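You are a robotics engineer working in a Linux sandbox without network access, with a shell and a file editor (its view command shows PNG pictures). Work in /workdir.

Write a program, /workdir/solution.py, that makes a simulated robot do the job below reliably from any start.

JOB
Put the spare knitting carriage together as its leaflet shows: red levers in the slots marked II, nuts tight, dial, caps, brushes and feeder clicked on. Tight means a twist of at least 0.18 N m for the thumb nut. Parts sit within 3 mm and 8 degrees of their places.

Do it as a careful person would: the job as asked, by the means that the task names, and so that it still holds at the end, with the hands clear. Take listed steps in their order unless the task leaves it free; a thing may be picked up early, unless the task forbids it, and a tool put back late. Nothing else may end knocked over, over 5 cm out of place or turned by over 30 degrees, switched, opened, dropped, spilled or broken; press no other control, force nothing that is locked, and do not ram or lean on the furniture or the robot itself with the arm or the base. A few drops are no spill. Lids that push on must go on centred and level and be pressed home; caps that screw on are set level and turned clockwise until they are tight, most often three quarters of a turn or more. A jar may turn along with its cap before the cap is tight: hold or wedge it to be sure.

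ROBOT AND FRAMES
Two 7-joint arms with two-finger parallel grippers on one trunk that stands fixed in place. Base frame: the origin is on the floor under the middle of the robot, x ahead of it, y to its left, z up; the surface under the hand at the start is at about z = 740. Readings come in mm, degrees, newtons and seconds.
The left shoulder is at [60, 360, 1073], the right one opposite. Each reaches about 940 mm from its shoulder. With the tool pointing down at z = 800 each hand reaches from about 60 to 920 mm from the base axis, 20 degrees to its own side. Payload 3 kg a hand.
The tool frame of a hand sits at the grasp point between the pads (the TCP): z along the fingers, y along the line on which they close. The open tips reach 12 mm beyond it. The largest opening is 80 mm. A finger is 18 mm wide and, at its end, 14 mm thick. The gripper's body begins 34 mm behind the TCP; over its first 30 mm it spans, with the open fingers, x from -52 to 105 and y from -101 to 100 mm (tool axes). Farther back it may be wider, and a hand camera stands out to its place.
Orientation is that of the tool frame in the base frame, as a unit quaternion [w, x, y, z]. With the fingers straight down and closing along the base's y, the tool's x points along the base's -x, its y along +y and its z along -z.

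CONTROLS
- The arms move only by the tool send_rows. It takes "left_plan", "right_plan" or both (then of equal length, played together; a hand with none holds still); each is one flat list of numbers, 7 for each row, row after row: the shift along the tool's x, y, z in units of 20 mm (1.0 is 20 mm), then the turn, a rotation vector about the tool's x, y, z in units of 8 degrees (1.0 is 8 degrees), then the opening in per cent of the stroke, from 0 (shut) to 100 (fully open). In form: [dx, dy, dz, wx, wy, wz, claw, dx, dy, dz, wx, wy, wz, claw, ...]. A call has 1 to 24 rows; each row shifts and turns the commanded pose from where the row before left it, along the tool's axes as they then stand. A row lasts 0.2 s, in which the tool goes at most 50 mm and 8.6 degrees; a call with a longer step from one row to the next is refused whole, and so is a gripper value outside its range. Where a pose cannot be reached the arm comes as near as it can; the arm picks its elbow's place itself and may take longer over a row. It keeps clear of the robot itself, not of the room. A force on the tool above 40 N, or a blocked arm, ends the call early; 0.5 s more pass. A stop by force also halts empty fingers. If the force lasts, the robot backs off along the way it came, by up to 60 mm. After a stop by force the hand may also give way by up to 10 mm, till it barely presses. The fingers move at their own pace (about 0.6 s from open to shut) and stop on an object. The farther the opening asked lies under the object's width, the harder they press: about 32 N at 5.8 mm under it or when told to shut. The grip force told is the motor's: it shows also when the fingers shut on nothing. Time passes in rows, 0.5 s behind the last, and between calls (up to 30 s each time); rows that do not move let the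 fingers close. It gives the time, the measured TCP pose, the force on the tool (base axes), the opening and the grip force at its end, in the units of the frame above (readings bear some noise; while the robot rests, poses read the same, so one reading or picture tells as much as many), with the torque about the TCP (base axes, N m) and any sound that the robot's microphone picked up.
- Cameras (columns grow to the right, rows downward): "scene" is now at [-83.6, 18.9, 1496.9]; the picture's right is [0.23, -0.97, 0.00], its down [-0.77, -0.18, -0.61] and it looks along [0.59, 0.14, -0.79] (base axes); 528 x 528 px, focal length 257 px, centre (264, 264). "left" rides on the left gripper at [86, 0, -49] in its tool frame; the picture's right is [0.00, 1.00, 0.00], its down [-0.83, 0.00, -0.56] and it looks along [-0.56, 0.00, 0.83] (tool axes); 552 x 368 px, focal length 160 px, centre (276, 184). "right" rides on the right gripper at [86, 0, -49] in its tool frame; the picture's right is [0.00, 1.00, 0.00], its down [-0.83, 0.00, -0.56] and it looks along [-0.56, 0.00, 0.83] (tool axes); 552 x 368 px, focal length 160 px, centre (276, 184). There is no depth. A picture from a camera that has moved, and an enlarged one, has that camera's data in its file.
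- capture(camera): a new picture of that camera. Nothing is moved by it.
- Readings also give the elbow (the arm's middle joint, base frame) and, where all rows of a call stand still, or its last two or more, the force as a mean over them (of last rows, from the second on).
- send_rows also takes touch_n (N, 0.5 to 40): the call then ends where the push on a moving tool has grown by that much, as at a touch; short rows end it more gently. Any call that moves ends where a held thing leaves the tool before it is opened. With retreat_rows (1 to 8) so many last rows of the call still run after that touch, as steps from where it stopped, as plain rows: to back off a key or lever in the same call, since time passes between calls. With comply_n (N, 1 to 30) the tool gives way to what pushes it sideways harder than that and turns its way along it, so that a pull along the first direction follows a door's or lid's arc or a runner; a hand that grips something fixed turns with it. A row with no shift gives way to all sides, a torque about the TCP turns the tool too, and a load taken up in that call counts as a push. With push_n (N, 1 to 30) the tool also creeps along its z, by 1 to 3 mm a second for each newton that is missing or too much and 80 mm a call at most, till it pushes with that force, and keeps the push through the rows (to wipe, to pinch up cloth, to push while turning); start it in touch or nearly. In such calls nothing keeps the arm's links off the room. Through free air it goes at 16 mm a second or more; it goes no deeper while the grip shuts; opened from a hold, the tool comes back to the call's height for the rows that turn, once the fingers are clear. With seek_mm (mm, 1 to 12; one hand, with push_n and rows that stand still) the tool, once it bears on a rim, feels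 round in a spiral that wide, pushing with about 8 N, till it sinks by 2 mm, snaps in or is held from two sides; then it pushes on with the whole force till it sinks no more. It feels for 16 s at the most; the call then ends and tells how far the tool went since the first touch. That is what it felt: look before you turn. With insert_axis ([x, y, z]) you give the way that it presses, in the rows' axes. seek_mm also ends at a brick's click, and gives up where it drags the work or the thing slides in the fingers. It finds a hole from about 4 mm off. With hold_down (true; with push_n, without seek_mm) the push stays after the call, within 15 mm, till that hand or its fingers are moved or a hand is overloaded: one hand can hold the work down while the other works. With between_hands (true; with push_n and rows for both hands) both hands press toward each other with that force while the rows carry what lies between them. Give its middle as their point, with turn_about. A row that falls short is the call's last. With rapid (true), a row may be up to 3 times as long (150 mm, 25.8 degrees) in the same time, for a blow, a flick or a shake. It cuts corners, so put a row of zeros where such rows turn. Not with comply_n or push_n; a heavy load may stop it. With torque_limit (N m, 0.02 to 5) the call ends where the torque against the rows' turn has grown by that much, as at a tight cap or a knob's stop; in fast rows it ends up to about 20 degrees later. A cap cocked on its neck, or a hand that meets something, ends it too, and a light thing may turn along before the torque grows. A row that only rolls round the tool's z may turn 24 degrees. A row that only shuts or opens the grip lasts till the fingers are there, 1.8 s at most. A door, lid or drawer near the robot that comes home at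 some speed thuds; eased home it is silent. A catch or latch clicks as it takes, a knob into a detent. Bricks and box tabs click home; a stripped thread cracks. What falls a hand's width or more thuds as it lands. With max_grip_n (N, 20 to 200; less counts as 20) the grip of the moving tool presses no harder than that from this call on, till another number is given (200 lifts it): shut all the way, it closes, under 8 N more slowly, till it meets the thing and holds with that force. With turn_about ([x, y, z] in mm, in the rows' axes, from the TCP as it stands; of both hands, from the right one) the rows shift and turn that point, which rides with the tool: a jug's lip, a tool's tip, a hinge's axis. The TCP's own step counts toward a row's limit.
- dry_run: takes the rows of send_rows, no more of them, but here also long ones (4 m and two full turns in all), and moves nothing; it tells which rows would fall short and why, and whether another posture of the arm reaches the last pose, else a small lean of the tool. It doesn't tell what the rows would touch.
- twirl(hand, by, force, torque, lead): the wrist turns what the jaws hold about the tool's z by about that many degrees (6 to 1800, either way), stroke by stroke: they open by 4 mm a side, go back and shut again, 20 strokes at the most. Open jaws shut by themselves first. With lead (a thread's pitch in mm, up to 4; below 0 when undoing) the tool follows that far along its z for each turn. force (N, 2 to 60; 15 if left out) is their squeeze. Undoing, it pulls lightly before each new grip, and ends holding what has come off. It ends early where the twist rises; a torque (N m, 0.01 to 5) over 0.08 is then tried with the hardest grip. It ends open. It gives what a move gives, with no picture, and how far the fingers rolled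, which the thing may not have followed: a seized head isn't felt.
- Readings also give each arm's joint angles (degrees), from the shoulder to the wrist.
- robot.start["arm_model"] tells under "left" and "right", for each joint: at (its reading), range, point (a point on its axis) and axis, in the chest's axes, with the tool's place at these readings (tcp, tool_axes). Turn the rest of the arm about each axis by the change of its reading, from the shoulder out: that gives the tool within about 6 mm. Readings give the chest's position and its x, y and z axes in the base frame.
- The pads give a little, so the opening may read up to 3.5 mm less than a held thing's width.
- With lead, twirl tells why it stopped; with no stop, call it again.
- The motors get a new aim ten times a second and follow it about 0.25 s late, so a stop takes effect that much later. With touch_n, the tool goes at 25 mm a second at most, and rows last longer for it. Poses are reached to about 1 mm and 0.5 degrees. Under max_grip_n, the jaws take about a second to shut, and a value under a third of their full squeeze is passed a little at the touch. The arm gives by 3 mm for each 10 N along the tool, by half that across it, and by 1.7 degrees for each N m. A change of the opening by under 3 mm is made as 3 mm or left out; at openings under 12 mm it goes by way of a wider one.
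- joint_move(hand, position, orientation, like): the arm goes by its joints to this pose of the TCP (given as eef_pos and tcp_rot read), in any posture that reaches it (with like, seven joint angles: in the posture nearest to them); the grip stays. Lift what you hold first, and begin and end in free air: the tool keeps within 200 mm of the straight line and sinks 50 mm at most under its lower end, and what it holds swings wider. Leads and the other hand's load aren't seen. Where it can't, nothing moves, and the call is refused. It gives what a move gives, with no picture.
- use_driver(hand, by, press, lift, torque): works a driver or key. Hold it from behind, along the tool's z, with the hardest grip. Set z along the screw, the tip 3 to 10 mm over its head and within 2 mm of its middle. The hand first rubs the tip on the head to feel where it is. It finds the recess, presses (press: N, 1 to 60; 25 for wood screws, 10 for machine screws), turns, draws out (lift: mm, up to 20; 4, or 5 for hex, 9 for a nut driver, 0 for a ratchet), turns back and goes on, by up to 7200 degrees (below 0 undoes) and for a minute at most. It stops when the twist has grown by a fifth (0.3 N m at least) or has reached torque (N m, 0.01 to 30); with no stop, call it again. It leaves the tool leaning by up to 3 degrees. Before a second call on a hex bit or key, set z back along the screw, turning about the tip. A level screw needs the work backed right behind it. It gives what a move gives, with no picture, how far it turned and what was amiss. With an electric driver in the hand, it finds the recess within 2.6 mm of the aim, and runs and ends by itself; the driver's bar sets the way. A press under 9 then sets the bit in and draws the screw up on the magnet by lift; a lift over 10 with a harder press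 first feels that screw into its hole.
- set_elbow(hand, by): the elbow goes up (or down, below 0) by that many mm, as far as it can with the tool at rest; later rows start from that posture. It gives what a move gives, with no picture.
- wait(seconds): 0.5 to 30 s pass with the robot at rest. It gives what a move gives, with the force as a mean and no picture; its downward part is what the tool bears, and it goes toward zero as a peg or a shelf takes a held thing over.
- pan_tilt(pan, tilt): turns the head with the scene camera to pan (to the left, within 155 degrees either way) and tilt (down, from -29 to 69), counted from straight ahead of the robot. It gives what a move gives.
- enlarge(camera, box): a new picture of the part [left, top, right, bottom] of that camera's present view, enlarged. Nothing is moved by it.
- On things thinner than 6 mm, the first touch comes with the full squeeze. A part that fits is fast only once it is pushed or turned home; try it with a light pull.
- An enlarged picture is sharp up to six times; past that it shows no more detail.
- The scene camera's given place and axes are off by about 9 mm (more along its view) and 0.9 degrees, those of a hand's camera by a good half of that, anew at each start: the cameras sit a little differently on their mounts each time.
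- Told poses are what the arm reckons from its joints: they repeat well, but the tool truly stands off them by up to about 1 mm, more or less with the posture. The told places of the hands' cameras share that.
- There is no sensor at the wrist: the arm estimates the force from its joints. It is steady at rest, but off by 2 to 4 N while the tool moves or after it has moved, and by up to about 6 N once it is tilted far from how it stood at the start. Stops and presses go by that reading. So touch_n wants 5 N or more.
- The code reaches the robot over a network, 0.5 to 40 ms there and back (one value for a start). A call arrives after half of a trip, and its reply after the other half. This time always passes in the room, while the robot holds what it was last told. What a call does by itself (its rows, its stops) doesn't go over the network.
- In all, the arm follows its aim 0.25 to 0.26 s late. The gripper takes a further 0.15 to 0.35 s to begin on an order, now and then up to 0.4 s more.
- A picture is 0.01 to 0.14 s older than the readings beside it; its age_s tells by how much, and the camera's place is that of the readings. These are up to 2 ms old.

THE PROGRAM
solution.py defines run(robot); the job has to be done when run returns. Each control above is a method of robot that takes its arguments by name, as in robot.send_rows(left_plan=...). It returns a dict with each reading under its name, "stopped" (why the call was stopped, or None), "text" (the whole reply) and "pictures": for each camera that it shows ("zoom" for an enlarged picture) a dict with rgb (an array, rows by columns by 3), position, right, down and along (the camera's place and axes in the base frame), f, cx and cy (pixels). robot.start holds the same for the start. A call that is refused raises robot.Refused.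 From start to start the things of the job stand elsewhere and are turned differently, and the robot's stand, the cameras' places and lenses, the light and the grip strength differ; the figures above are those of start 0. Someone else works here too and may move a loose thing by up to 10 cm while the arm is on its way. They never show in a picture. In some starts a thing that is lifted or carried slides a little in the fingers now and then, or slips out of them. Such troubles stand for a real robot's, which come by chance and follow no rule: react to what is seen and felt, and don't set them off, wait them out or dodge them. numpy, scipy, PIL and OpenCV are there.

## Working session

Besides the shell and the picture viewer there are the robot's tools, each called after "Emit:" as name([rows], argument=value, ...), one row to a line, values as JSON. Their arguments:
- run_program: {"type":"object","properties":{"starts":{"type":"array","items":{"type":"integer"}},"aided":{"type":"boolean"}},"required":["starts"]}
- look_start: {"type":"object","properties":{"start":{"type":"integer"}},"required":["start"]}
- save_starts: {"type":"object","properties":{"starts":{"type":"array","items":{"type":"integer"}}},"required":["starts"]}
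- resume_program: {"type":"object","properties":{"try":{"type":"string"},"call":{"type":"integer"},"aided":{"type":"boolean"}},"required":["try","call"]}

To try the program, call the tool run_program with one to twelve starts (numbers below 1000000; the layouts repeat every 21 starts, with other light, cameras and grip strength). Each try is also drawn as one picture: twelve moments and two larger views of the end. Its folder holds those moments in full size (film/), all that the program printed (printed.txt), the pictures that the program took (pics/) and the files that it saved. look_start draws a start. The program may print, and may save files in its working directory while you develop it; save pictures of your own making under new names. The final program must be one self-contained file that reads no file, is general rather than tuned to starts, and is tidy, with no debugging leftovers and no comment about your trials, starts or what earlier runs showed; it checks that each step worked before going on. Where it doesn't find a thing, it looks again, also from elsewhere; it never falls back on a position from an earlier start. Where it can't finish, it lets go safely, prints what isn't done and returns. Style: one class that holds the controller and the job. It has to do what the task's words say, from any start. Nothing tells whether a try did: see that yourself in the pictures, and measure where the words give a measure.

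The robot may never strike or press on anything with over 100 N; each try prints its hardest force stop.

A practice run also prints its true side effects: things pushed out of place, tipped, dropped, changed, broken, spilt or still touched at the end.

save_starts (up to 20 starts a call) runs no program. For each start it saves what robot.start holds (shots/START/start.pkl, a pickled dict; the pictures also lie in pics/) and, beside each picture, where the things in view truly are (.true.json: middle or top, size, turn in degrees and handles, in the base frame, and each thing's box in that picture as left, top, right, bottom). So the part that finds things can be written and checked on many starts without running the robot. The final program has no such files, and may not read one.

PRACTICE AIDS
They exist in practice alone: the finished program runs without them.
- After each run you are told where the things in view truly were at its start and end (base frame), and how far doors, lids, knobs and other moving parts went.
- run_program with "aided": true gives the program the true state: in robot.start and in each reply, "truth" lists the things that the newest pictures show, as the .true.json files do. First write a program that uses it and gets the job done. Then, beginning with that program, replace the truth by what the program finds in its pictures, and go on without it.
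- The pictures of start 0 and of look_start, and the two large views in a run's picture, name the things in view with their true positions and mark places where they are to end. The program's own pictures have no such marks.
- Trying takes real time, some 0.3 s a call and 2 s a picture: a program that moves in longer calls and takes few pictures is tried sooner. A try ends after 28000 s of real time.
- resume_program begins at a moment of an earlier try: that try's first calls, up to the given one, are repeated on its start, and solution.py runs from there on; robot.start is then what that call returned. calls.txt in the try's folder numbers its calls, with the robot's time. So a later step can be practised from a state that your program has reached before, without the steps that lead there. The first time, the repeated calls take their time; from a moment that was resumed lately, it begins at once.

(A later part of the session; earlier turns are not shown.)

```bash
cd /workdir && wc -l src/*.py && awk 'length>120 && !/#DEV/ {print FILENAME": "FNR}' src/[a-e]_*.py
```

```text
   218 src/a_geom.py
   238 src/b_vision.py
   522 src/c_things.py
   595 src/d_job.py
   705 src/e_job.py
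   115 src/z_dev.py
  2393 total
```

```bash
cd /workdir && cat src/e_job.py | head -520
```

```text
    # ------------------------------------------------------------ planning

    def best_turn(self, hand, T, way, opening, grids):
        """The cost of the best way to have this hold on a part at T, and T turned to suit it."""
        turned = [T @ flat(0, 0, 0, yaw) for yaw in range(0, 360, way['spin'])]
        return min(((self.fits(hand, T @ way['hold'], opening, grids), T) for T in turned), key=lambda pair: pair[0])

    def closes_freely(self, T, way, grids):
        """Whether the fingers of a hand at T have nothing between them but the part that they are to hold."""
        return all(self.headroom(grids[0], T, hand_cloud(opening)) > -1
                   for opening in range(round(way['width']) + 3, round(way['opening']), 14))

    def seated(self, thing):
        """Whether a thing sits in guides of the carriage, in which it can neither slide nor turn."""
        return any(step['kind'] == thing['kind'] and misplacement(step['kind'], thing['pose'], self.place_of(step)) < 1
                   for step in self.steps if self.over_base(thing))

    def pick_ups(self, thing, grids, fetching):
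        """Yields the ways to pick a thing up, cheapest first."""
        ways, waiting = holds(thing['kind'], fetching) * (tilt_of(thing['pose']) < 70), []
        if self.seated(thing):
            ways = [way for way in ways if np.allclose(way['drift'], np.eye(4))]
        if fetching and tilt_of(thing['pose']) > 25:
            ways = sorted(ways + turning_holds(thing['kind'], tuple(thing['pose'][2, :3].round(2))), key=cost_of)
        for way, hand in itertools.product(ways, HANDS):
            while waiting and waiting[0]['cost'] < way['cost']:
                yield waiting.pop(0)
            cost, T = self.best_turn(hand, thing['pose'], way, way['opening'], grids)
            if cost < np.inf and passes(thing['kind'], T, way) and self.closes_freely(T @ way['hold'], way, grids):
                waiting.append(dict(way, thing=thing, hand=hand, start=T, fetching=fetching, cost=way['cost'] + cost))
                waiting.sort(key=cost_of)
        yield from waiting

    def plan_fitting(self, thing, goal, grids):
        """The best way to take a thing straight to its place, if there is one."""
        best = None
        for way in self.pick_ups(thing, grids, False):
            if way['cost'] > cost_of(best):
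                break
            cost, T = self.best_turn(way['hand'], goal, way, way['width'] + RELEASE, grids)
            cost += way['cost'] + 2 * (way['hand'] == 'right')
            if cost < cost_of(best):
                best = dict(way, goal=T, cost=cost)
        return best

    def free_spots(self, thing, grid):
        """Places near the robot with room for a thing, best first. The rest of the sinker plate is left alone."""
        room = cv2.distanceTransform(np.uint8(grid <= self.table + 1), cv2.DIST_L2, 3)
        size, spots = KINDS[thing['kind']]['size'], []
        for spot in itertools.product(range(320, 720, 25), range(-330, 760, 25)):
            x, y = spot - self.base[:2, 3]
            free = min(room[tuple((spot - MAP_CORNER).astype(int))], OTHER_KIT - y,
                       max(-240 - x, x + 90, 70 - y), spot[0] - 270, spot[1] + 400) - size / 2
            way = np.linalg.norm(spot - middle_of(thing)[:2])
            if free > 8 and way > 40:
                spots.append((way + 0.7 * np.hypot(x, y) - 3 * min(free, 60), spot))
        return [np.array(spot) for _, spot in sorted(spots)]

    def lies_handy(self, thing, goal, grids):
        """Whether a thing can be fitted with ease or, if it has fallen over, be turned nearer upright."""
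        due = turnings_due(thing['kind'], thing['pose'])
        if not due:
            return cost_of(self.plan_fitting(thing, goal, grids)) < 25
        way = next(self.pick_ups(thing, grids, True), None)
        return bool(way) and turnings_due(thing['kind'], way['rest']) < due

    def settings_down(self, way, grids, goal=None):
        """Yields the way with free spots to end at; if the thing has a goal, only those where it lies handy."""
        thing, yaw = way['thing'], yaw_of(way['start'] @ inv(way['release']))
        release, rest = (grounded(thing['kind'], way[key]) for key in ('release', 'rest'))
        righted = tilt_of(way['start']) > 25 > tilt_of(rest)
        for spot in self.free_spots(thing, grids[1])[:30 if goal is None or tilt_of(rest) < 25 else 8]:
            for turn in (0, 35, -35, 80, -80, 130, -130, 180):
                ground = flat(*spot, self.table, yaw + turn)
                cost = self.fits(way['hand'], ground @ release @ way['hold'], way['opening'], grids, 0.5)
                if cost < 3 + 4 * (tilt_of(way['start']) > 25) and (goal is None or righted or self.lies_handy(
                        dict(thing, pose=ground @ rest @ way['drift']), goal, grids)):
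                    yield dict(way, goal=ground @ release, fetching=True)
                    break

    def plan_move(self, thing, goal, grids):
        """The best way to fit a thing, or else to bring it to a handier place. Without a goal, only the latter."""
        direct = None if goal is None else self.plan_fitting(thing, goal, grids)
        if cost_of(direct) < 24:
            return direct
        ways = list(itertools.islice(self.pick_ups(thing, grids, True), 8))
        aims = [(way, goal) for way in ways[:4]] + [(way, None) for way in ways if not direct]
        fetches = (dict(fetch, cost=fetch['cost'] + (16 if aim is goal else 46))
                   for way, aim in aims for fetch in self.settings_down(way, grids, aim))
        plan = min(direct, next(fetches, None), key=cost_of)
        middle, hand = middle_of(thing), nearer_hand(middle_of(thing))
        if cost_of(plan) < 75 or np.linalg.norm((middle - shoulder(hand))[:2]) < 840:
            return plan
        return min(plan, self.plan_draw(thing, grids, bearing(hand, middle) + 180, (0, 35, -35), 80), key=cost_of)

    def blocked(self, cloud, shift, grids):
        """Whether something stands in the way of these points as they slide."""
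        now, *later = (np.mean(self.height_at(grids[0], cloud + share * shift) > cloud[:, 2] + 2)
                       for share in (0, 0.15, 0.4, 0.7, 1))
        return max(later) > now + 0.02

    def way_out(self, thing, grids):
        """The direction from a thing to the nearest open place, as a yaw."""
        x, y = next(iter(self.free_spots(thing, grids[1])), (0, 0)) - middle_of(thing)[:2]
        return np.degrees(np.arctan2(y, x))

    def plan_draw(self, thing, grids, heading, asides, effort):
        """The best way to draw a thing along at about this heading, with a fingertip of the open hand on its top."""
        cloud, own, best = cloud_of(thing), self.heights([thing]), None
        spots = grid_within(80, 4) + middle_of(thing)
        spots[:, 2] = self.height_at(cv2.erode(own[0], np.ones((7, 7))), spots)
        spots = spots[spots[:, 2] > cloud[:, 2].min() + 1]
        spots = spots[np.argsort(np.linalg.norm(spots - middle_of(thing), axis=1))[:30]]
        strokes = []
        for length, aside in itertools.product((DRAW, DRAW / 2), asides):
            stroke = apply(flat(0, 0, 0, heading + aside), (length, 0, -1))
            strokes.append((effort - length / 4 + abs(aside) / 5 + 45 * self.blocked(cloud, stroke, grids), stroke))
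        hand = nearer_hand(middle_of(thing))
        for spot, yaw, pitch, side in itertools.product(spots, range(0, 360, 20), (25, 47, 55), (50, -50)):
            start = hand_pose(spot, bearing(hand, spot) + yaw, pitch) @ pose((9, side, -12))
            if self.fits(hand, start, 80, grids) == np.inf or self.fits(hand, lifted(start, 2), 80, own) == np.inf:
                continue
            for cost, stroke in strokes:
                plan = dict(thing=thing, hand=hand, opening=80, start=start, stroke=stroke,
                            cost=cost + np.linalg.norm(spot - (*middle_of(thing)[:2], cloud[:, 2].min())) / 2)
                if plan['cost'] < cost_of(best):
                    plan['cost'] += max(self.fits(hand, T, 80, grids) for T in hand_poses(plan))
                    best = min(best, plan, key=cost_of)
        return best

    def plan_push(self, thing, grids, heading):
        """The best way to push a thing with the shut fingers: so that it tips nearer upright, or at this heading."""
        name, cloud, up, best = thing['kind'], cloud_of(thing), thing['pose'][:3, 2], None
        before, due = self.surroundings(), turnings_due(name, thing['pose'])
        for turn, depth in itertools.product(np.arange(0, 360, 15) + np.degrees(np.arctan2(-up[1], -up[0])), (6, 12)):
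            height = max(np.ptp(cloud[:, 2]) - depth, 2)
            frame = flat(0, 0, cloud[:, 2].min() + height, turn)
            way, points = frame[:3, 0], apply(inv(frame), cloud)
            met, behind = points[points[:, 2] > -1], points[:, 0].min() - 4
            due_then = turnings_due(name, pushed(name, inv(frame) @ thing['pose'], height))
            blocked, outward = self.blocked(cloud, PUSH * way, grids), np.cos(np.radians(turn - heading))
            if due_then < due and not blocked:
                effort = 50 + 30 * due_then + 4 * way @ up - 2 * outward
            else:
                effort = 105 + 30 * due + 45 * blocked - 12 * outward
            for hand, yaw, pitch in itertools.product(HANDS, (0, 90, 180, 270), (0, -18, 18)):
                tip = (behind - (15 if yaw % 180 else 9), met[:, 1].mean(), 0)
                plan = dict(thing=thing, hand=hand, opening=0, stroke=(met[:, 0].min() + PUSH - behind) * way,
                            start=frame @ hand_pose(tip, yaw, pitch) @ pose((0, 0, -12)),
                            cost=effort + 30 * self.over_base(thing) + depth / 3 + abs(pitch) / 3)
                if plan['cost'] < cost_of(best):
                    plan['cost'] += self.fits(hand, plan['start'], 0, before) + max(
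                        self.fits(hand, T, 0, grids) for T in hand_poses(plan)[1:])
                    best = min(best, plan, key=cost_of)
        return best

    def plan_slide(self, thing):
        """The best way to push or draw a thing that the fingers cannot take."""
        if self.seated(thing):
            return None
        grids, due = self.surroundings(thing), turnings_due(thing['kind'], thing['pose'])
        heading, effort = self.way_out(thing, grids), 115 + 30 * due + 30 * self.over_base(thing)
        push = self.plan_push(thing, grids, heading)
        if cost_of(push) < effort:
            return push
        return min(push, self.plan_draw(thing, grids, heading, range(-150, 181, 30), effort), key=cost_of)

    def removable(self, thing):
        """The fitted parts near a thing that could be lifted out again."""
        return [other for other in without(self.uncovered(), thing)
                if distance(other['pose'], thing['pose']) < 60 + KINDS[other['kind']]['size'] / 2
                and next(self.pick_ups(other, self.surroundings(other), True), None)]

    def hinders(self, other, plan):
        grids = self.heights([other])
        return any(self.fits(plan['hand'], T, plan['opening'], grids) == np.inf
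                   or 'hold' in plan and not self.closes_freely(T, plan, grids)
                   for T in hand_poses(plan) if distance(other['pose'], T) < 260)

    def plan_with_neighbours(self, thing, goal, depth=2):
        """The next move toward getting a thing to its goal: its own, or that of a part which is in the way.

        A fitted part is only taken out again if there is no other way to get the fingers on the thing.
        """
        plan = self.plan_move(thing, goal, self.surroundings(thing))
        if cost_of(plan) <= 30:
            return plan
        movable = without(self.loose, thing) + ([] if plan else self.removable(thing))
        fixed = functools.reduce(without, movable + [thing], self.fitted)
        alone = self.plan_move(thing, goal, self.heights(fixed)) if depth else None
        if plan and tilt_of(thing['pose']) > 60:
            plan = min(plan, self.plan_slide(thing), key=cost_of)
        if cost_of(alone) + 15 < cost_of(plan):
            for other in (other for other in movable if self.hinders(other, alone)):
                return self.plan_with_neighbours(other, None, depth - 1) or plan or self.plan_slide(thing)
        return plan or self.plan_slide(thing)

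    def place_of(self, step):
        """Where a step's part belongs, in the robot's frame."""
        carrier = next((thing['pose'] for thing in self.fitted if thing['kind'] == step['on']), None)
        if carrier is None:
            carrier = next((self.place_of(other) for other in self.steps if other['kind'] == step['on']), self.base)
        return carrier @ step['place']

    def mark_the_rear(self):
        """Notes which parts are in the way or would be hard to get at once the carriage has grown."""
        built = [dict(kind=step['kind'], pose=self.place_of(step)) for step in self.steps]
        for thing in self.loose:
            if distance(thing['pose'], self.base) < 260:
                turn = max(k for k, step in enumerate(self.steps) if step['kind'] == thing['kind'])
                now, later = (cost_of(next(self.pick_ups(thing, self.heights(things), True), None))
                              for things in ([], built[:turn]))
                thing['in the way'] = later > now + 12

    # ------------------------------------------------------------ picking up

    def sight(self, view, thing):
        """Looks for a thing near where it was, and notes its pose if it is there."""
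        part, T, middle = KINDS[thing['kind']], thing['pose'], middle_of(thing)
        level = tilt_of(T) < 0.5 and thing['kind'] != 'sinker plate'
        turns = range(-42, 43, 6) if part['size'] < 100 else range(-8, 9, 2)
        if part['spin'] == ROUND and tilt_of(T) < 10:
            turns = (0,)
        for score, T in search_shape(view, self.camera(view), part['shape'], part['colour'],
                                     grid_within(14, 1.5) + middle, 1.5,
                                     [flat(0, 0, 0, yaw) @ pose(-middle) @ T for yaw in turns]):
            lean = 0.1 if level else 3.0
            T, share = self.refine([view], part['shape'], T, (3, 3, 0.4 + lean * (part['size'] > 100), lean, lean, 6),
                                   (2.5, 1.5, 1, 0.6))
            note('sight', 'score', score, 'share', share, 'moved', T[:3, 3] - thing['pose'][:3, 3], 'tilt', tilt_of(T))  #DEV
            if share > 0.45 and score > 0.35:
                thing['pose'] = T
                return True
        return False

    def grasp(self, plan):
        """Closes the fingers on a thing and notes how it sits in them. False if the move has to be planned anew."""
        thing, hand, opening = plan['thing'], plan['hand'], plan['opening']
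        thing['pose'] = plan['start']
        self.use(hand)
        self.claw[hand] = opening
        with self.trying(hand, thing['pose'] @ plan['hold']):
< truncated lines 244-270 >
...ng']:
            self.measure_hold(plan, above)
        return True

    def measure_hold(self, plan, above):
        """Works out how a thing sits in the fingers, from pictures of it before and after they closed."""
        thing = plan['thing']
        view = self.photograph(plan['hand'], cloud_of(thing), 5)
        tcp, before = view['tcp'], thing['pose']
        expected = inv(tcp) @ before
        expected = pose((0, -(expected @ plan['hold'])[1, 3], 0)) @ expected

        def held(x):
            return inv(tcp) @ pose(x[:3]) @ tcp @ slid(expected, x[3:])

        def poses_of(x):
            return [inv(self.camera(above)) @ pose(x[:3]) @ before, inv(self.camera(view)) @ tcp @ held(x)]

        x, shares = fit_edges([above, view], KINDS[thing['kind']]['shape'], poses_of,
                              (1, 1, 1, 0.5, 0.5, 0.2, 1, 1, 3), (2, 1.2, 0.8, 0.6))
        thing['held'] = held(x)
        thing['clarity'], thing['looked'] = self.in_hand(view, thing['kind'], thing['held'])
        note('held', shares, 'vs plan', (thing['held'] @ plan['hold'])[:3, 3], turn_of(thing['held'] @ plan['hold']))  #DEV

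    def in_hand(self, view, name, held):
        """How well one picture shows a held part near this pose in the tool's frame, and the pose that suits best."""
        eye = inv(self.camera(view)) @ view['tcp']
        x, shares = fit_edges([view], KINDS[name]['shape'], lambda x: [eye @ slid(held, x)],
                              (0.7, 0.3, 1, 1, 2.5, 1.5), (1.2, 0.8, 0.6, 0.5))
        return shares[0] + self.score([view], name, view['tcp'] @ slid(held, x), step=1)[0], slid(held, x)

    def check_hold(self, hand, thing):
        """Looks whether the thing has slid in the fingers, and notes how it sits in them now."""
        name, before = thing['kind'], thing['looked']
        thing['pose'] = self.tcp(hand) @ thing['held']
        view = self.photograph(hand, cloud_of(thing), 12)
        turns = np.arange(-15, 16, 3) * min(1, 90 / KINDS[name]['size'])
        poses, starts = [view['tcp'] @ slid(before, (0, 0, 0, 0, turn, 0)) for turn in turns], [before]
        for xs, zs in ((np.arange(-4, 5), np.arange(-5, 8)), (np.arange(-8, 9), np.arange(8, 21))):
            shifts = lattice(xs, [0], zs) @ view['tcp'][:3, :3].T
            starts += [inv(view['tcp']) @ T for _, T in self.best_of([view], name, poses, shifts, 1)[:3]]
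        options = [self.in_hand(view, name, T) for T in starts]

        def oddness(T):
            x, _, z = apply(T @ inv(before), (0, 0, 5)) - (0, 0, 5)
            return 0.015 * angle_between(T, before) + 0.04 * abs(x) + 0.01 * abs(z) + 0.08 * (T is not options[0][1])

        clarity, now = max(options, key=lambda option: option[0] - oddness(option[1]))
        slide = np.linalg.norm(apply(now, KINDS[name]['cloud']) - apply(before, KINDS[name]['cloud']), axis=1).max()
        note('slide', slide, (now @ inv(before) @ pose((0, 0, 5)))[:3, 3] - (0, 0, 5), turn_of(now @ inv(before)), 'scores', thing['clarity'], [s for s, _ in options], 'width', self.width(hand))  #DEV
        if clarity < thing['clarity'] - 0.5:
            raise Trouble(f'it is not clear how the {name} sits in the fingers')
        if slide > 1.2:
            thing['looked'], thing['held'] = now, now @ inv(before) @ thing['held']

    # ------------------------------------------------------------ putting down and fitting

    def let_go(self, opening):
        """Opens the fingers round the held thing and takes them away from it."""
        (thing, hand), self.carrying = (self.carrying['thing'], self.carrying['hand']), None
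        thing['pose'] = self.tcp(hand) @ thing['held']
        rows = self.rows(hand, [lifted(self.aim[hand], max(0, (self.tcp(hand) - self.aim[hand])[2, 3]))], 5)
        self.claw[hand] = min(80, max(opening, self.width(hand) + 6))
        self.send(hand, rows + self.still(hand, 4))
        if tilt_of(DOWN @ self.aim[hand]) > 25:
            self.move(hand, [self.aim[hand] @ pose((0, 0, -22))], 5)
        self.rise(hand, 55)

    def put_down(self, plan):
        """Sets the held thing down: at the plan's spot, or at another, or back where it was, or else where it is."""
        thing, hand = plan['thing'], plan['hand']
        others = self.settings_down(dict(plan, hold=inv(thing['held'])), self.surroundings(thing))
        goals = itertools.chain([plan['goal']] * plan['fetching'], (way['goal'] for way in itertools.islice(others, 2)))
        sag = KINDS[thing['kind']]['sag']
        for tried, goal in enumerate(itertools.chain(goals, [plan['start']])):
            seat = goal @ inv(thing['held'])
            if thing['kind'] != 'handle':       # a hand that leans sideways has tipped the thing a little
                lean = np.degrees(np.arcsin(seat[2, 1])) * unit(np.cross(seat[:3, 1], (0, 0, 1)))
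                seat = nudged(seat, (0, 0, 0, *-lean / 2))
            with contextlib.suppress(Trouble):
                self.travel(hand, lifted(seat, sag + 12))
                self.move(hand, [lifted(seat, sag + 4), lifted(seat, -0.8)], 2, touch_n=7)
                note('put down', self.tcp(hand)[:3, 3] - seat[:3, 3], self.now[hand + '_contact_force'], self.width(hand), brief(self.now))  #DEV
                if self.tcp(hand)[2, 3] < seat[2, 3] + (20 if tried else 9):
                    self.let_go(plan['opening'])
                    thing.update({'pose': goal, 'in the way': False, 'astray': tilt_of(plan['start']) > 25})
                    return
            self.shunned.append((hand, seat))
            self.rise(hand, 25)
        self.move(hand, [at_height(self.aim[hand], self.table + 12)], 4, touch_n=7)
        self.let_go(plan['opening'])
        thing['astray'] = True

    def check_carriage(self, hand, goal, load):
        """Looks where the carriage stands round a goal, corrects what is known of it, and gives the goal anew."""
        shape = join(moved(BASE, inv(goal) @ self.base),
                     *[moved(KINDS[thing['kind']]['shape'], inv(goal) @ thing['pose']) for thing in self.fitted])
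        around = apply(goal, ring(circle(45 + KINDS[load['kind']]['size'] / 3, sides=8), 0))
        view = self.photograph(hand, around, 0, [load])
        T, share = self.pinpoint(view, shape, goal, (1.5, 1.5, 0.5, 0.05, 0.05, 0.3), (2.2, 1.4, 0.9, 0.7), 1200)
        note('carriage', T[:3, 3] - goal[:3, 3], wrap(yaw_of(T) - yaw_of(goal)), 'share', share)  #DEV
        if share < 0.5:
            return goal
        change = flat(*T[:2, 3], 0, yaw_of(T) - yaw_of(goal)) @ pose((*-goal[:2, 3], 0))
        self.base = change @ self.base
        for thing in self.fitted:
            thing['pose'] = change @ thing['pose']
        return change @ goal

    def check_pin(self, hand, goal, pin, load):
        """Takes a close look at the pin that a part is to go over, and gives the goal anew."""
        view = self.photograph(hand, apply(goal, pin['a']), 8, [load])
        T, share = self.pinpoint(view, pin, goal, (1, 1, 0.05, 0.05, 0.05, 0.05), (1.4, 0.9, 0.6, 0.5), 100)
        note('pin', T[:3, 3] - goal[:3, 3], 'share', share)  #DEV
        return between(goal, T, 0.8) if share > 0.6 else goal

    def engage(self, plan, step, seek):
        """Lowers the held thing into its guides, feeling round for them by seek mm if need be. True if it went in."""
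        thing, hand, entry = plan['thing'], plan['hand'], step['entry']
        self.travel(hand, lifted(plan['goal'] @ inv(thing['held']), entry + 12 + KINDS[thing['kind']]['sag']))
        self.check_hold(hand, thing)
        thing['pose'] = self.tcp(hand) @ thing['held']
        plan['goal'] = self.check_carriage(hand, plan['goal'], thing)
        goal = self.check_pin(hand, plan['goal'], step['pin'], thing) if step['pin'] else plan['goal']
        seat = goal @ inv(thing['held'])
        if self.fits(hand, seat, plan['width'] + RELEASE - 2, self.surroundings(thing), -1) == np.inf:
            raise Trouble(f"the {thing['kind']} sits badly in the fingers")

        def went_in():
            note('down', self.tcp(hand)[:3, 3] - seat[:3, 3], 'F', self.now[hand + '_contact_force'], 'w', self.width(hand), brief(self.now))  #DEV
            x, y, z = (self.tcp(hand) - seat)[:3, 3]
            return np.hypot(x, y) < (5.5 if step['pin'] else 3.5) and z < (3.5 if step['how'] == 'click' else 1.8)

        if not self.move(hand, [lifted(seat, entry + 18), lifted(seat, entry + 4)], 5, touch_n=12):
            # The joints lag a little behind their aim; the last stretch allows for that.
            lag = 0.6 * (self.tcp(hand) - seat)[:2, 3] + 0.4 * unit((seat[:3, 3] - shoulder(hand))[:2])
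            self.move(hand, [pose((*-lag, z)) @ seat for z in (entry + 1.5, -1.5)], 2, touch_n=9)
        if seek and not went_in() and self.tcp(hand)[2, 3] < seat[2, 3] + entry + 3:
            self.send(hand, self.still(hand, 10), push_n=10, seek_mm=seek)
        if went_in():
            if step['how'] != 'click':
                return True
            for force in (24, 32):
                if 'snap' not in self.heard:
                    self.move(hand, [at_height(self.aim[hand], seat[2, 3] - 14)], 1.5, touch_n=force)
                    went_in()  #DEV
        if step['how'] == 'click' and 'snap' in self.heard:
            return True
        self.move(hand, [lifted(self.aim[hand], entry + 8)], 4)
        return False

    def push_sinker_back(self, hand):
        """Takes the held sinker plate to the rear of its play, where its flange is clear of the nuts."""
        self.move(hand, [pose(apply(self.base, (2.5, 0, 0.5)) - self.base[:3, 3]) @ self.tcp(hand)], 1)
        note('pushed', self.now[hand + '_contact_force'])  #DEV

    def insert(self, plan, step):
        """Fits the held thing, lets go of it and looks at how it sits."""
        thing, hand, self.heard = plan['thing'], plan['hand'], ''
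        with self.trying(hand, plan['goal'] @ plan['hold']):
            if not any(self.engage(plan, step, seek) for seek in (0, 3, 5)):
                raise Trouble(f"the {thing['kind']} did not go into its place")
        if thing['kind'] == 'sinker plate':
            self.push_sinker_back(hand)
        self.let_go(plan['width'] + RELEASE)
        goal, shape = plan['goal'], KINDS[thing['kind']]['shape']
        view = self.photograph(hand, cloud_of(dict(thing, pose=goal)), 8, self.fitted)
        T, share = self.refine([view], shape, goal, (2, 2, 0.05, 0.05, 0.05, 2), (2.5, 1.5, 1, 0.7))
        note('seated', (T - goal)[:2, 3], turn_of(inv(goal) @ T)[2], 'share', share, 'score', self.score([view], thing['kind'], T)[0])  #DEV
        seen = share > 0.5 and misplacement(thing['kind'], T, goal) < 0.6
        thing.update(pose=between(goal, T, 0.7 * seen), step=step, doubtful=not seen and step['how'] != 'click')
        self.loose = without(self.loose, thing)
        self.fitted.append(thing)

    # ------------------------------------------------------------ the nuts

    def reach_for_nut(self, nut):
        """Takes open fingers down round a nut. Gives the hand and the angle through which it is free to turn."""
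        axis = np.array([*nut['pose'][:2, 3], self.base[2, 3] + NUT_TIPS + 12])
        grids, options = self.surroundings(nut), []
        for hand in HANDS:
            yaws = middle_yaw(hand, axis) + np.arange(-150, 151, 5)
            for free, run in itertools.groupby(
                    yaws, lambda yaw: self.fits(hand, hand_pose(axis, yaw), NUT_CLEAR, grids, 0.3) < np.inf):
                run = list(run)
                if free:
                    options.append((hand, min(np.ptp(run) - 16, 138), np.mean(run)))
        hand, span, yaw = max(options, key=lambda option: option[1] + 40 * (option[0] == 'left'), default=(None, 0, 0))
        if span < 40:
            raise Trouble('there is no room to turn a nut')
        start = hand_pose(axis, yaw + span / 2)
        note('stroke', hand, span, 'from', yaw + span / 2)  #DEV
        self.use(hand)
        self.claw[hand] = NUT_CLEAR
        self.travel(hand, lifted(start, 40))
        if self.move(hand, [lifted(start, 24), start], 3, touch_n=9):
            self.rise(hand, 45)
            self.measure_nut(hand, nut)
            raise Trouble('the fingers met a nut')
        return hand, span

    def turn_nut(self, hand, span, turns, opening):
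        """Turns a nut stroke by stroke with the fingers at this opening; clockwise, if the turns are positive."""
        start, count = self.aim[hand], int(np.ceil(abs(turns) * 360 / span))
        angle = abs(turns) * 360 / count
        forth, back = (opening, NUT_CLEAR) if turns > 0 else (NUT_CLEAR, opening)
        for _ in range(count):
            if self.send(hand, rolls(angle, forth) + rolls(-angle, back) + rolls(0, NUT_CLEAR) * (turns < 0)):
                note('stroke stopped', brief(self.now))  #DEV
                self.set_claw(hand, NUT_CLEAR)
                self.move(hand, [start])

    def measure_nut(self, hand, nut):
        """Looks at a nut from above it, and gives how far it stands over its seat."""
        seat = lifted(self.place_of(nut['step']), -THREAD)
        seat[:3, :3] = nut['pose'][:3, :3]
        view = self.photograph(hand, cloud_of(nut), 10, without(self.fitted, nut))
        found = [self.refine([view], KINDS['nut']['shape'], lifted(seat, z), (0.7, 0.7, 1.5, 0.05, 0.05, 0.05),
                             (1.5, 1, 0.7)) for z in (0, THREAD / 2, THREAD)]
        nut['pose'] = max(found, key=lambda option: option[1])[0]
        note('nut at', nut['pose'][:3, 3] - seat[:3, 3], [(T[2, 3] - seat[2, 3], share) for T, share in found])  #DEV
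        return nut['pose'][2, 3] - seat[2, 3]

    def run_down(self, nut):
        """Turns a nut down to just over its seat. If it is caught on the sinker plate's flange, it is eased back."""
        hand, span = self.reach_for_nut(nut)
        self.turn_nut(hand, span, THREAD - 0.7, NUT_LIGHT)
        self.rise(hand, 55)
        nut['down'] = self.measure_nut(hand, nut) < THREAD / 2
        if not nut['down']:
            nut['caught'] = True
            raise Trouble('a nut did not run down')

    def free_nut(self, nut):
        """Eases a nut off the sinker plate's flange, and pushes the plate back."""
        hand, span = self.reach_for_nut(nut)
        self.turn_nut(hand, span, -0.7, 0)
        self.rise(hand, 55)
        nut['caught'] = False
        plate = next(thing for thing in self.fitted if thing['kind'] == 'sinker plate')
        for plan in itertools.islice(self.pick_ups(plate, self.surroundings(plate), False), 1):
            hand, at = plan['hand'], plan['start'] @ plan['hold']
            self.use(hand)
            self.claw[hand] = plan['opening']
            self.travel(hand, lifted(at, 40))
            if not self.move(hand, [lifted(at, 24), lifted(at, 1)], 3, touch_n=9):
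                self.set_claw(hand, 0)
                self.push_sinker_back(hand)
                self.set_claw(hand, plan['opening'])
            self.rise(hand, 55)
```

```bash
cd /workdir && sed -n 240,275p src/e_job.py; echo ......; sed -n 520,705p src/e_job.py
```

```text
        thing['pose'] = plan['start']
        self.use(hand)
        self.claw[hand] = opening
        with self.trying(hand, thing['pose'] @ plan['hold']):
            self.travel(hand, lifted(thing['pose'] @ plan['hold'], 55))
            above = self.photograph(hand, cloud_of(thing), 16, without(self.loose + self.fitted, thing))
            doubted = thing.pop('unsighted', False)
            if not self.sight(above, thing) and not doubted:
                thing['astray'] = thing['unsighted'] = True
                return False
            at, grids = thing['pose'] @ plan['hold'], self.surroundings(thing)
            at = lifted(at, np.clip(0.8 - self.headroom(grids[0], at, hand_cloud(round(opening))), 0, 2))
            if self.fits(hand, at, opening, grids, 0.3) == np.inf or not self.closes_freely(at, plan, grids):
                return False
            self.move(hand, [lifted(at, 36)], 15)
            stopped = (self.move(hand, [lifted(at, 28), lifted(at, 3)], 5, touch_n=9)
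                       or self.move(hand, [at], 2, touch_n=9))
            if not stopped:
                self.set_claw(hand, 0)
                note('closed', self.width(hand), 'of', plan['width'], 'at', self.tcp(hand)[:3, 3] - at[:3, 3], 'F', self.now[hand + '_contact_force'], self.now[hand + '_grip_force'])  #DEV
            excess, allowed = self.width(hand) - plan['width'], 8 if plan['fetching'] else 3
            if stopped or not -min(4.5, plan['width'] / 2) < excess < (2.5 if self.over_base(thing) else allowed):
                note('bad grasp', stopped and brief(self.now), self.tcp(hand)[:3, 3] - at[:3, 3])  #DEV
                self.set_claw(hand, opening)
                self.rise(hand, 50)
                thing['astray'] = True
                raise Trouble(f"the fingers did not close well on the {thing['kind']}")
        thing['held'] = inv(self.tcp(hand)) @ thing['pose'] @ plan['drift']
        plan.update(start=plan['start'] @ plan['drift'], goal=plan['goal'] @ plan['drift'])
        self.carrying = plan
        if not plan['fetching']:
            self.measure_hold(plan, above)
        return True

    def measure_hold(self, plan, above):
        """Works out how a thing sits in the fingers, from pictures of it before and after they closed."""
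......

    def twist_reached(self, hand, span):
        """Makes one slow stroke with the full grip, and gives the twist that the nut has taken."""
        def readings(count, opening):
            for _ in range(count):
                self.send(hand, rolls(span / 24, opening)[1:])
                yield self.now[hand + '_wrist_torque'][2]

        start, idle = self.aim[hand], list(readings(5, NUT_CLEAR))
        self.set_claw(hand, 0)
        twists = list(readings(19, 0))
        note('twist', np.mean(sorted(twists)[-3:]) - np.mean(idle), 'idle', idle, twists, 'F', self.now[hand + '_contact_force'], self.now[hand + '_grip_force'], self.heard)  #DEV
        self.set_claw(hand, NUT_CLEAR)
        self.move(hand, [start])
        return np.mean(sorted(twists)[-3:]) - np.mean(idle)

    def tighten(self, nut):
        """Turns a nut on till two strokes in a row show that it is tight, and looks that it is down on its seat."""
        hand, span = self.reach_for_nut(nut)
        tight = False
        for turns in (0.7, 0.5, 1, 1.5):
            self.turn_nut(hand, span, turns, NUT_LIGHT)
            tight = all(self.twist_reached(hand, span) > TIGHT for _ in range(2))
            if tight:
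                break
        self.rise(hand, 55)
        nut['down'] = self.measure_nut(hand, nut) < THREAD / 2
        nut['tight'], nut['caught'] = tight and nut['down'], not nut['down']
        if not nut['tight']:
            raise Trouble('a nut did not get tight')

    # ------------------------------------------------------------ the job

    def uncovered(self):
        """The fitted parts that only lie in their places, with nothing on them."""
        return [thing for k, thing in enumerate(self.fitted) if thing['step']['how'] == 'lay'
                and not any(overlap(thing, later) for later in self.fitted[k + 1:])]

    def push(self, plan):
        """Pushes or draws a thing, if its pose is from a close look; in any case it is looked for afterwards."""
        thing, hand, start, drawing = plan['thing'], plan['hand'], plan['start'], plan['opening'] > 0
        thing['astray'] = True
        note('PUSH', thing['kind'], hand, 'located', thing.get('located'), 'cost', plan['cost'], start[:3, 3], plan['stroke'], 'up', thing['pose'][:3, 2])  #DEV
        if not thing.pop('located', False):
            return
        self.use(hand)
        self.claw[hand] = plan['opening']
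        self.shunned.append((hand, start))
        self.travel(hand, lifted(start, 40))
        touched = self.move(hand, [lifted(start, 24), lifted(start, -4 * drawing)], 2, touch_n=8)
        if drawing or not touched:
            self.move(hand, [pose(plan['stroke']) @ self.aim[hand]], 2, touch_n=9)
            note('pushed to', self.tcp(hand)[:3, 3], brief(self.now))  #DEV
            self.move(hand, [between(self.aim[hand], start, 0.15)], 2)
        self.rise(hand, 50)
        self.doubt_neighbours(thing)

    def carry_out(self, plan, step=None):
        thing = plan['thing']
        if thing.pop('step', None):
            note('MAKE ROOM by', thing['kind'])  #DEV
            self.fitted, self.loose = without(self.fitted, thing), self.loose + [thing]
        if 'stroke' in plan:
            return self.push(plan)
        note('MOVE', len(self.fitted), plan['thing']['kind'], 'fetch' if plan['fetching'] else 'fit', plan['hand'], 'cost', plan['cost'], np.array(plan['angles']), 'from', plan['start'][:3, 3], 'to', plan['goal'][:3, 3], 'tilts', tilt_of(plan['start']), tilt_of(plan['goal']))  #DEV
        if not self.grasp(plan):
            return
        if plan['fetching']:
            self.put_down(plan)
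        else:
            self.insert(plan, step)

    def fit(self, step):
        """Makes the next move toward fitting a step's part."""
        if not any(thing['kind'] == step['kind'] for thing in self.loose):
            self.find(step['kind'])
        things = [thing for thing in self.loose if thing['kind'] == step['kind']]
        plan = min((self.plan_with_neighbours(thing, self.place_of(step)) for thing in things), key=cost_of)
        if not plan:
            for thing in things:
                thing['astray'] = True
            raise Trouble(f"the fingers cannot get at the {step['kind']}")
        self.carry_out(plan, step)

    def clear_away(self, thing):
        plan = self.plan_with_neighbours(thing, None)
        if plan:
            self.carry_out(plan)
        else:
            thing['in the way'] = thing['astray'] = self.over_base(thing) and not self.seated(thing)

    def check_fitted(self, thing):
        """Takes a second look at a fitted part, and counts it as loose again if it is found out of its place."""
        place = thing['pose']
        if self.locate(thing, (0, 80, -80)) and misplacement(thing['kind'], thing['pose'], place) > 1.2:
            note('TROUBLE misplaced', thing['kind'], (thing['pose'] - place)[:3, 3], tilt_of(thing['pose']))  #DEV
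            self.fitted = without(self.fitted, thing)
            self.loose.append({'kind': thing['kind'], 'pose': thing['pose'], 'in the way': True})
        thing.update(pose=place, doubtful=False)

    def doubt_neighbours(self, thing):
        """Notes which of the parts that only lie in their places a thing may have hit."""
        for other in self.uncovered():
            near = np.linalg.norm((middle_of(other) - middle_of(thing))[:2]) < 40 + KINDS[thing['kind']]['size'] / 2
            if near and other['step']['entry'] < 5:
                other['doubtful'] = True

    def after_knock(self):
        thing = self.carrying['thing']
        thing['pose'] = self.tcp(self.carrying['hand']) @ thing['held']
        self.doubt_neighbours(thing)

    def after_drop(self):
        self.after_knock()
        plan, self.carrying = self.carrying, None
        plan['thing']['astray'] = True
        self.rise(plan['hand'], 45)

    def tasks(self):
        """Yields what remains to be done, in order, as words with a method and its subject."""
        if self.carrying:
            yield f"put down the {self.carrying['thing']['kind']}", self.put_down, self.carrying
        for flag, words, method, things in (('astray', 'find', self.search, self.loose),
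                                            ('in the way', 'clear away', self.clear_away, self.loose),
                                            ('doubtful', 'check', self.check_fitted, self.fitted)):
            yield from ((f"{words} the {thing['kind']}", method, thing) for thing in things if thing.get(flag))
        nuts = []
        for step in self.steps:
            thing = next((thing for thing in self.fitted if thing['step'] is step), {})
            if not thing:
                yield f"fit a {step['kind']}", self.fit, step
            if step['how'] == 'screw':
                nuts.append(thing)
                if not thing.get('down'):
                    yield 'run a nut down', self.free_nut if thing.get('caught') else self.run_down, thing
                if len(nuts) == 2:
                    yield from (('tighten a nut', self.tighten, nut) for nut in nuts if not nut.get('tight'))

    def assemble(self):
        """Takes up task after task. One that goes wrong is taken up again, as long as the job gets on."""
        efforts = collections.Counter()
        while task := next(self.tasks(), None):
            checkpoint(self)  #DEV
            words, method, subject = task
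            efforts[len(self.fitted)] += 1
            if efforts[len(self.fitted)] > PATIENCE:
                raise Trouble(f'there seems to be no way to {words}')
            try:
                method(subject)
            except Dropped as dropped:
                note('DROPPED', dropped, self.tcp(self.carrying['hand'])[:3, 3])  #DEV
                self.after_drop()
            except (Trouble, self.robot.Refused) as trouble:
                note('TROUBLE', words, '-', trouble)  #DEV
                efforts[len(self.fitted)] += isinstance(trouble, Missing) * PATIENCE // 4
                if self.carrying:
                    self.after_knock()

    def clear_hands(self):
        """Sets down whatever is still held, and takes both hands away from the work."""
        failures = Trouble, Dropped, self.robot.Refused
        if self.carrying:
            with contextlib.suppress(*failures):
                self.put_down(self.carrying)
        for hand in HANDS:
            with contextlib.suppress(*failures):
                if self.leaflet is not None:
                    self.park(hand)

    def run(self):
        try:
            self.survey()
            note('base', self.base[:3, 3], yaw_of(self.base), 'leaflet', (inv(self.base) @ self.leaflet)[:3, 3], yaw_of(self.leaflet))  #DEV
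            note('stock', len(self.loose), ' '.join(f"{t['kind']}({t['pose'][0, 3]:.0f},{t['pose'][1, 3]:.0f})" for t in self.loose))  #DEV
            self.mark_the_rear()
            self.assemble()
        except (Trouble, self.robot.Refused) as trouble:
            print(f'Giving up: {trouble}.')
        finally:
            self.clear_hands()
        undone = [words for words, _, _ in self.tasks()]
        print('Not done: ' + ', '.join(undone) + '.' if undone else 'The carriage is put together.')


def run(robot):
    Job(robot).run()
```

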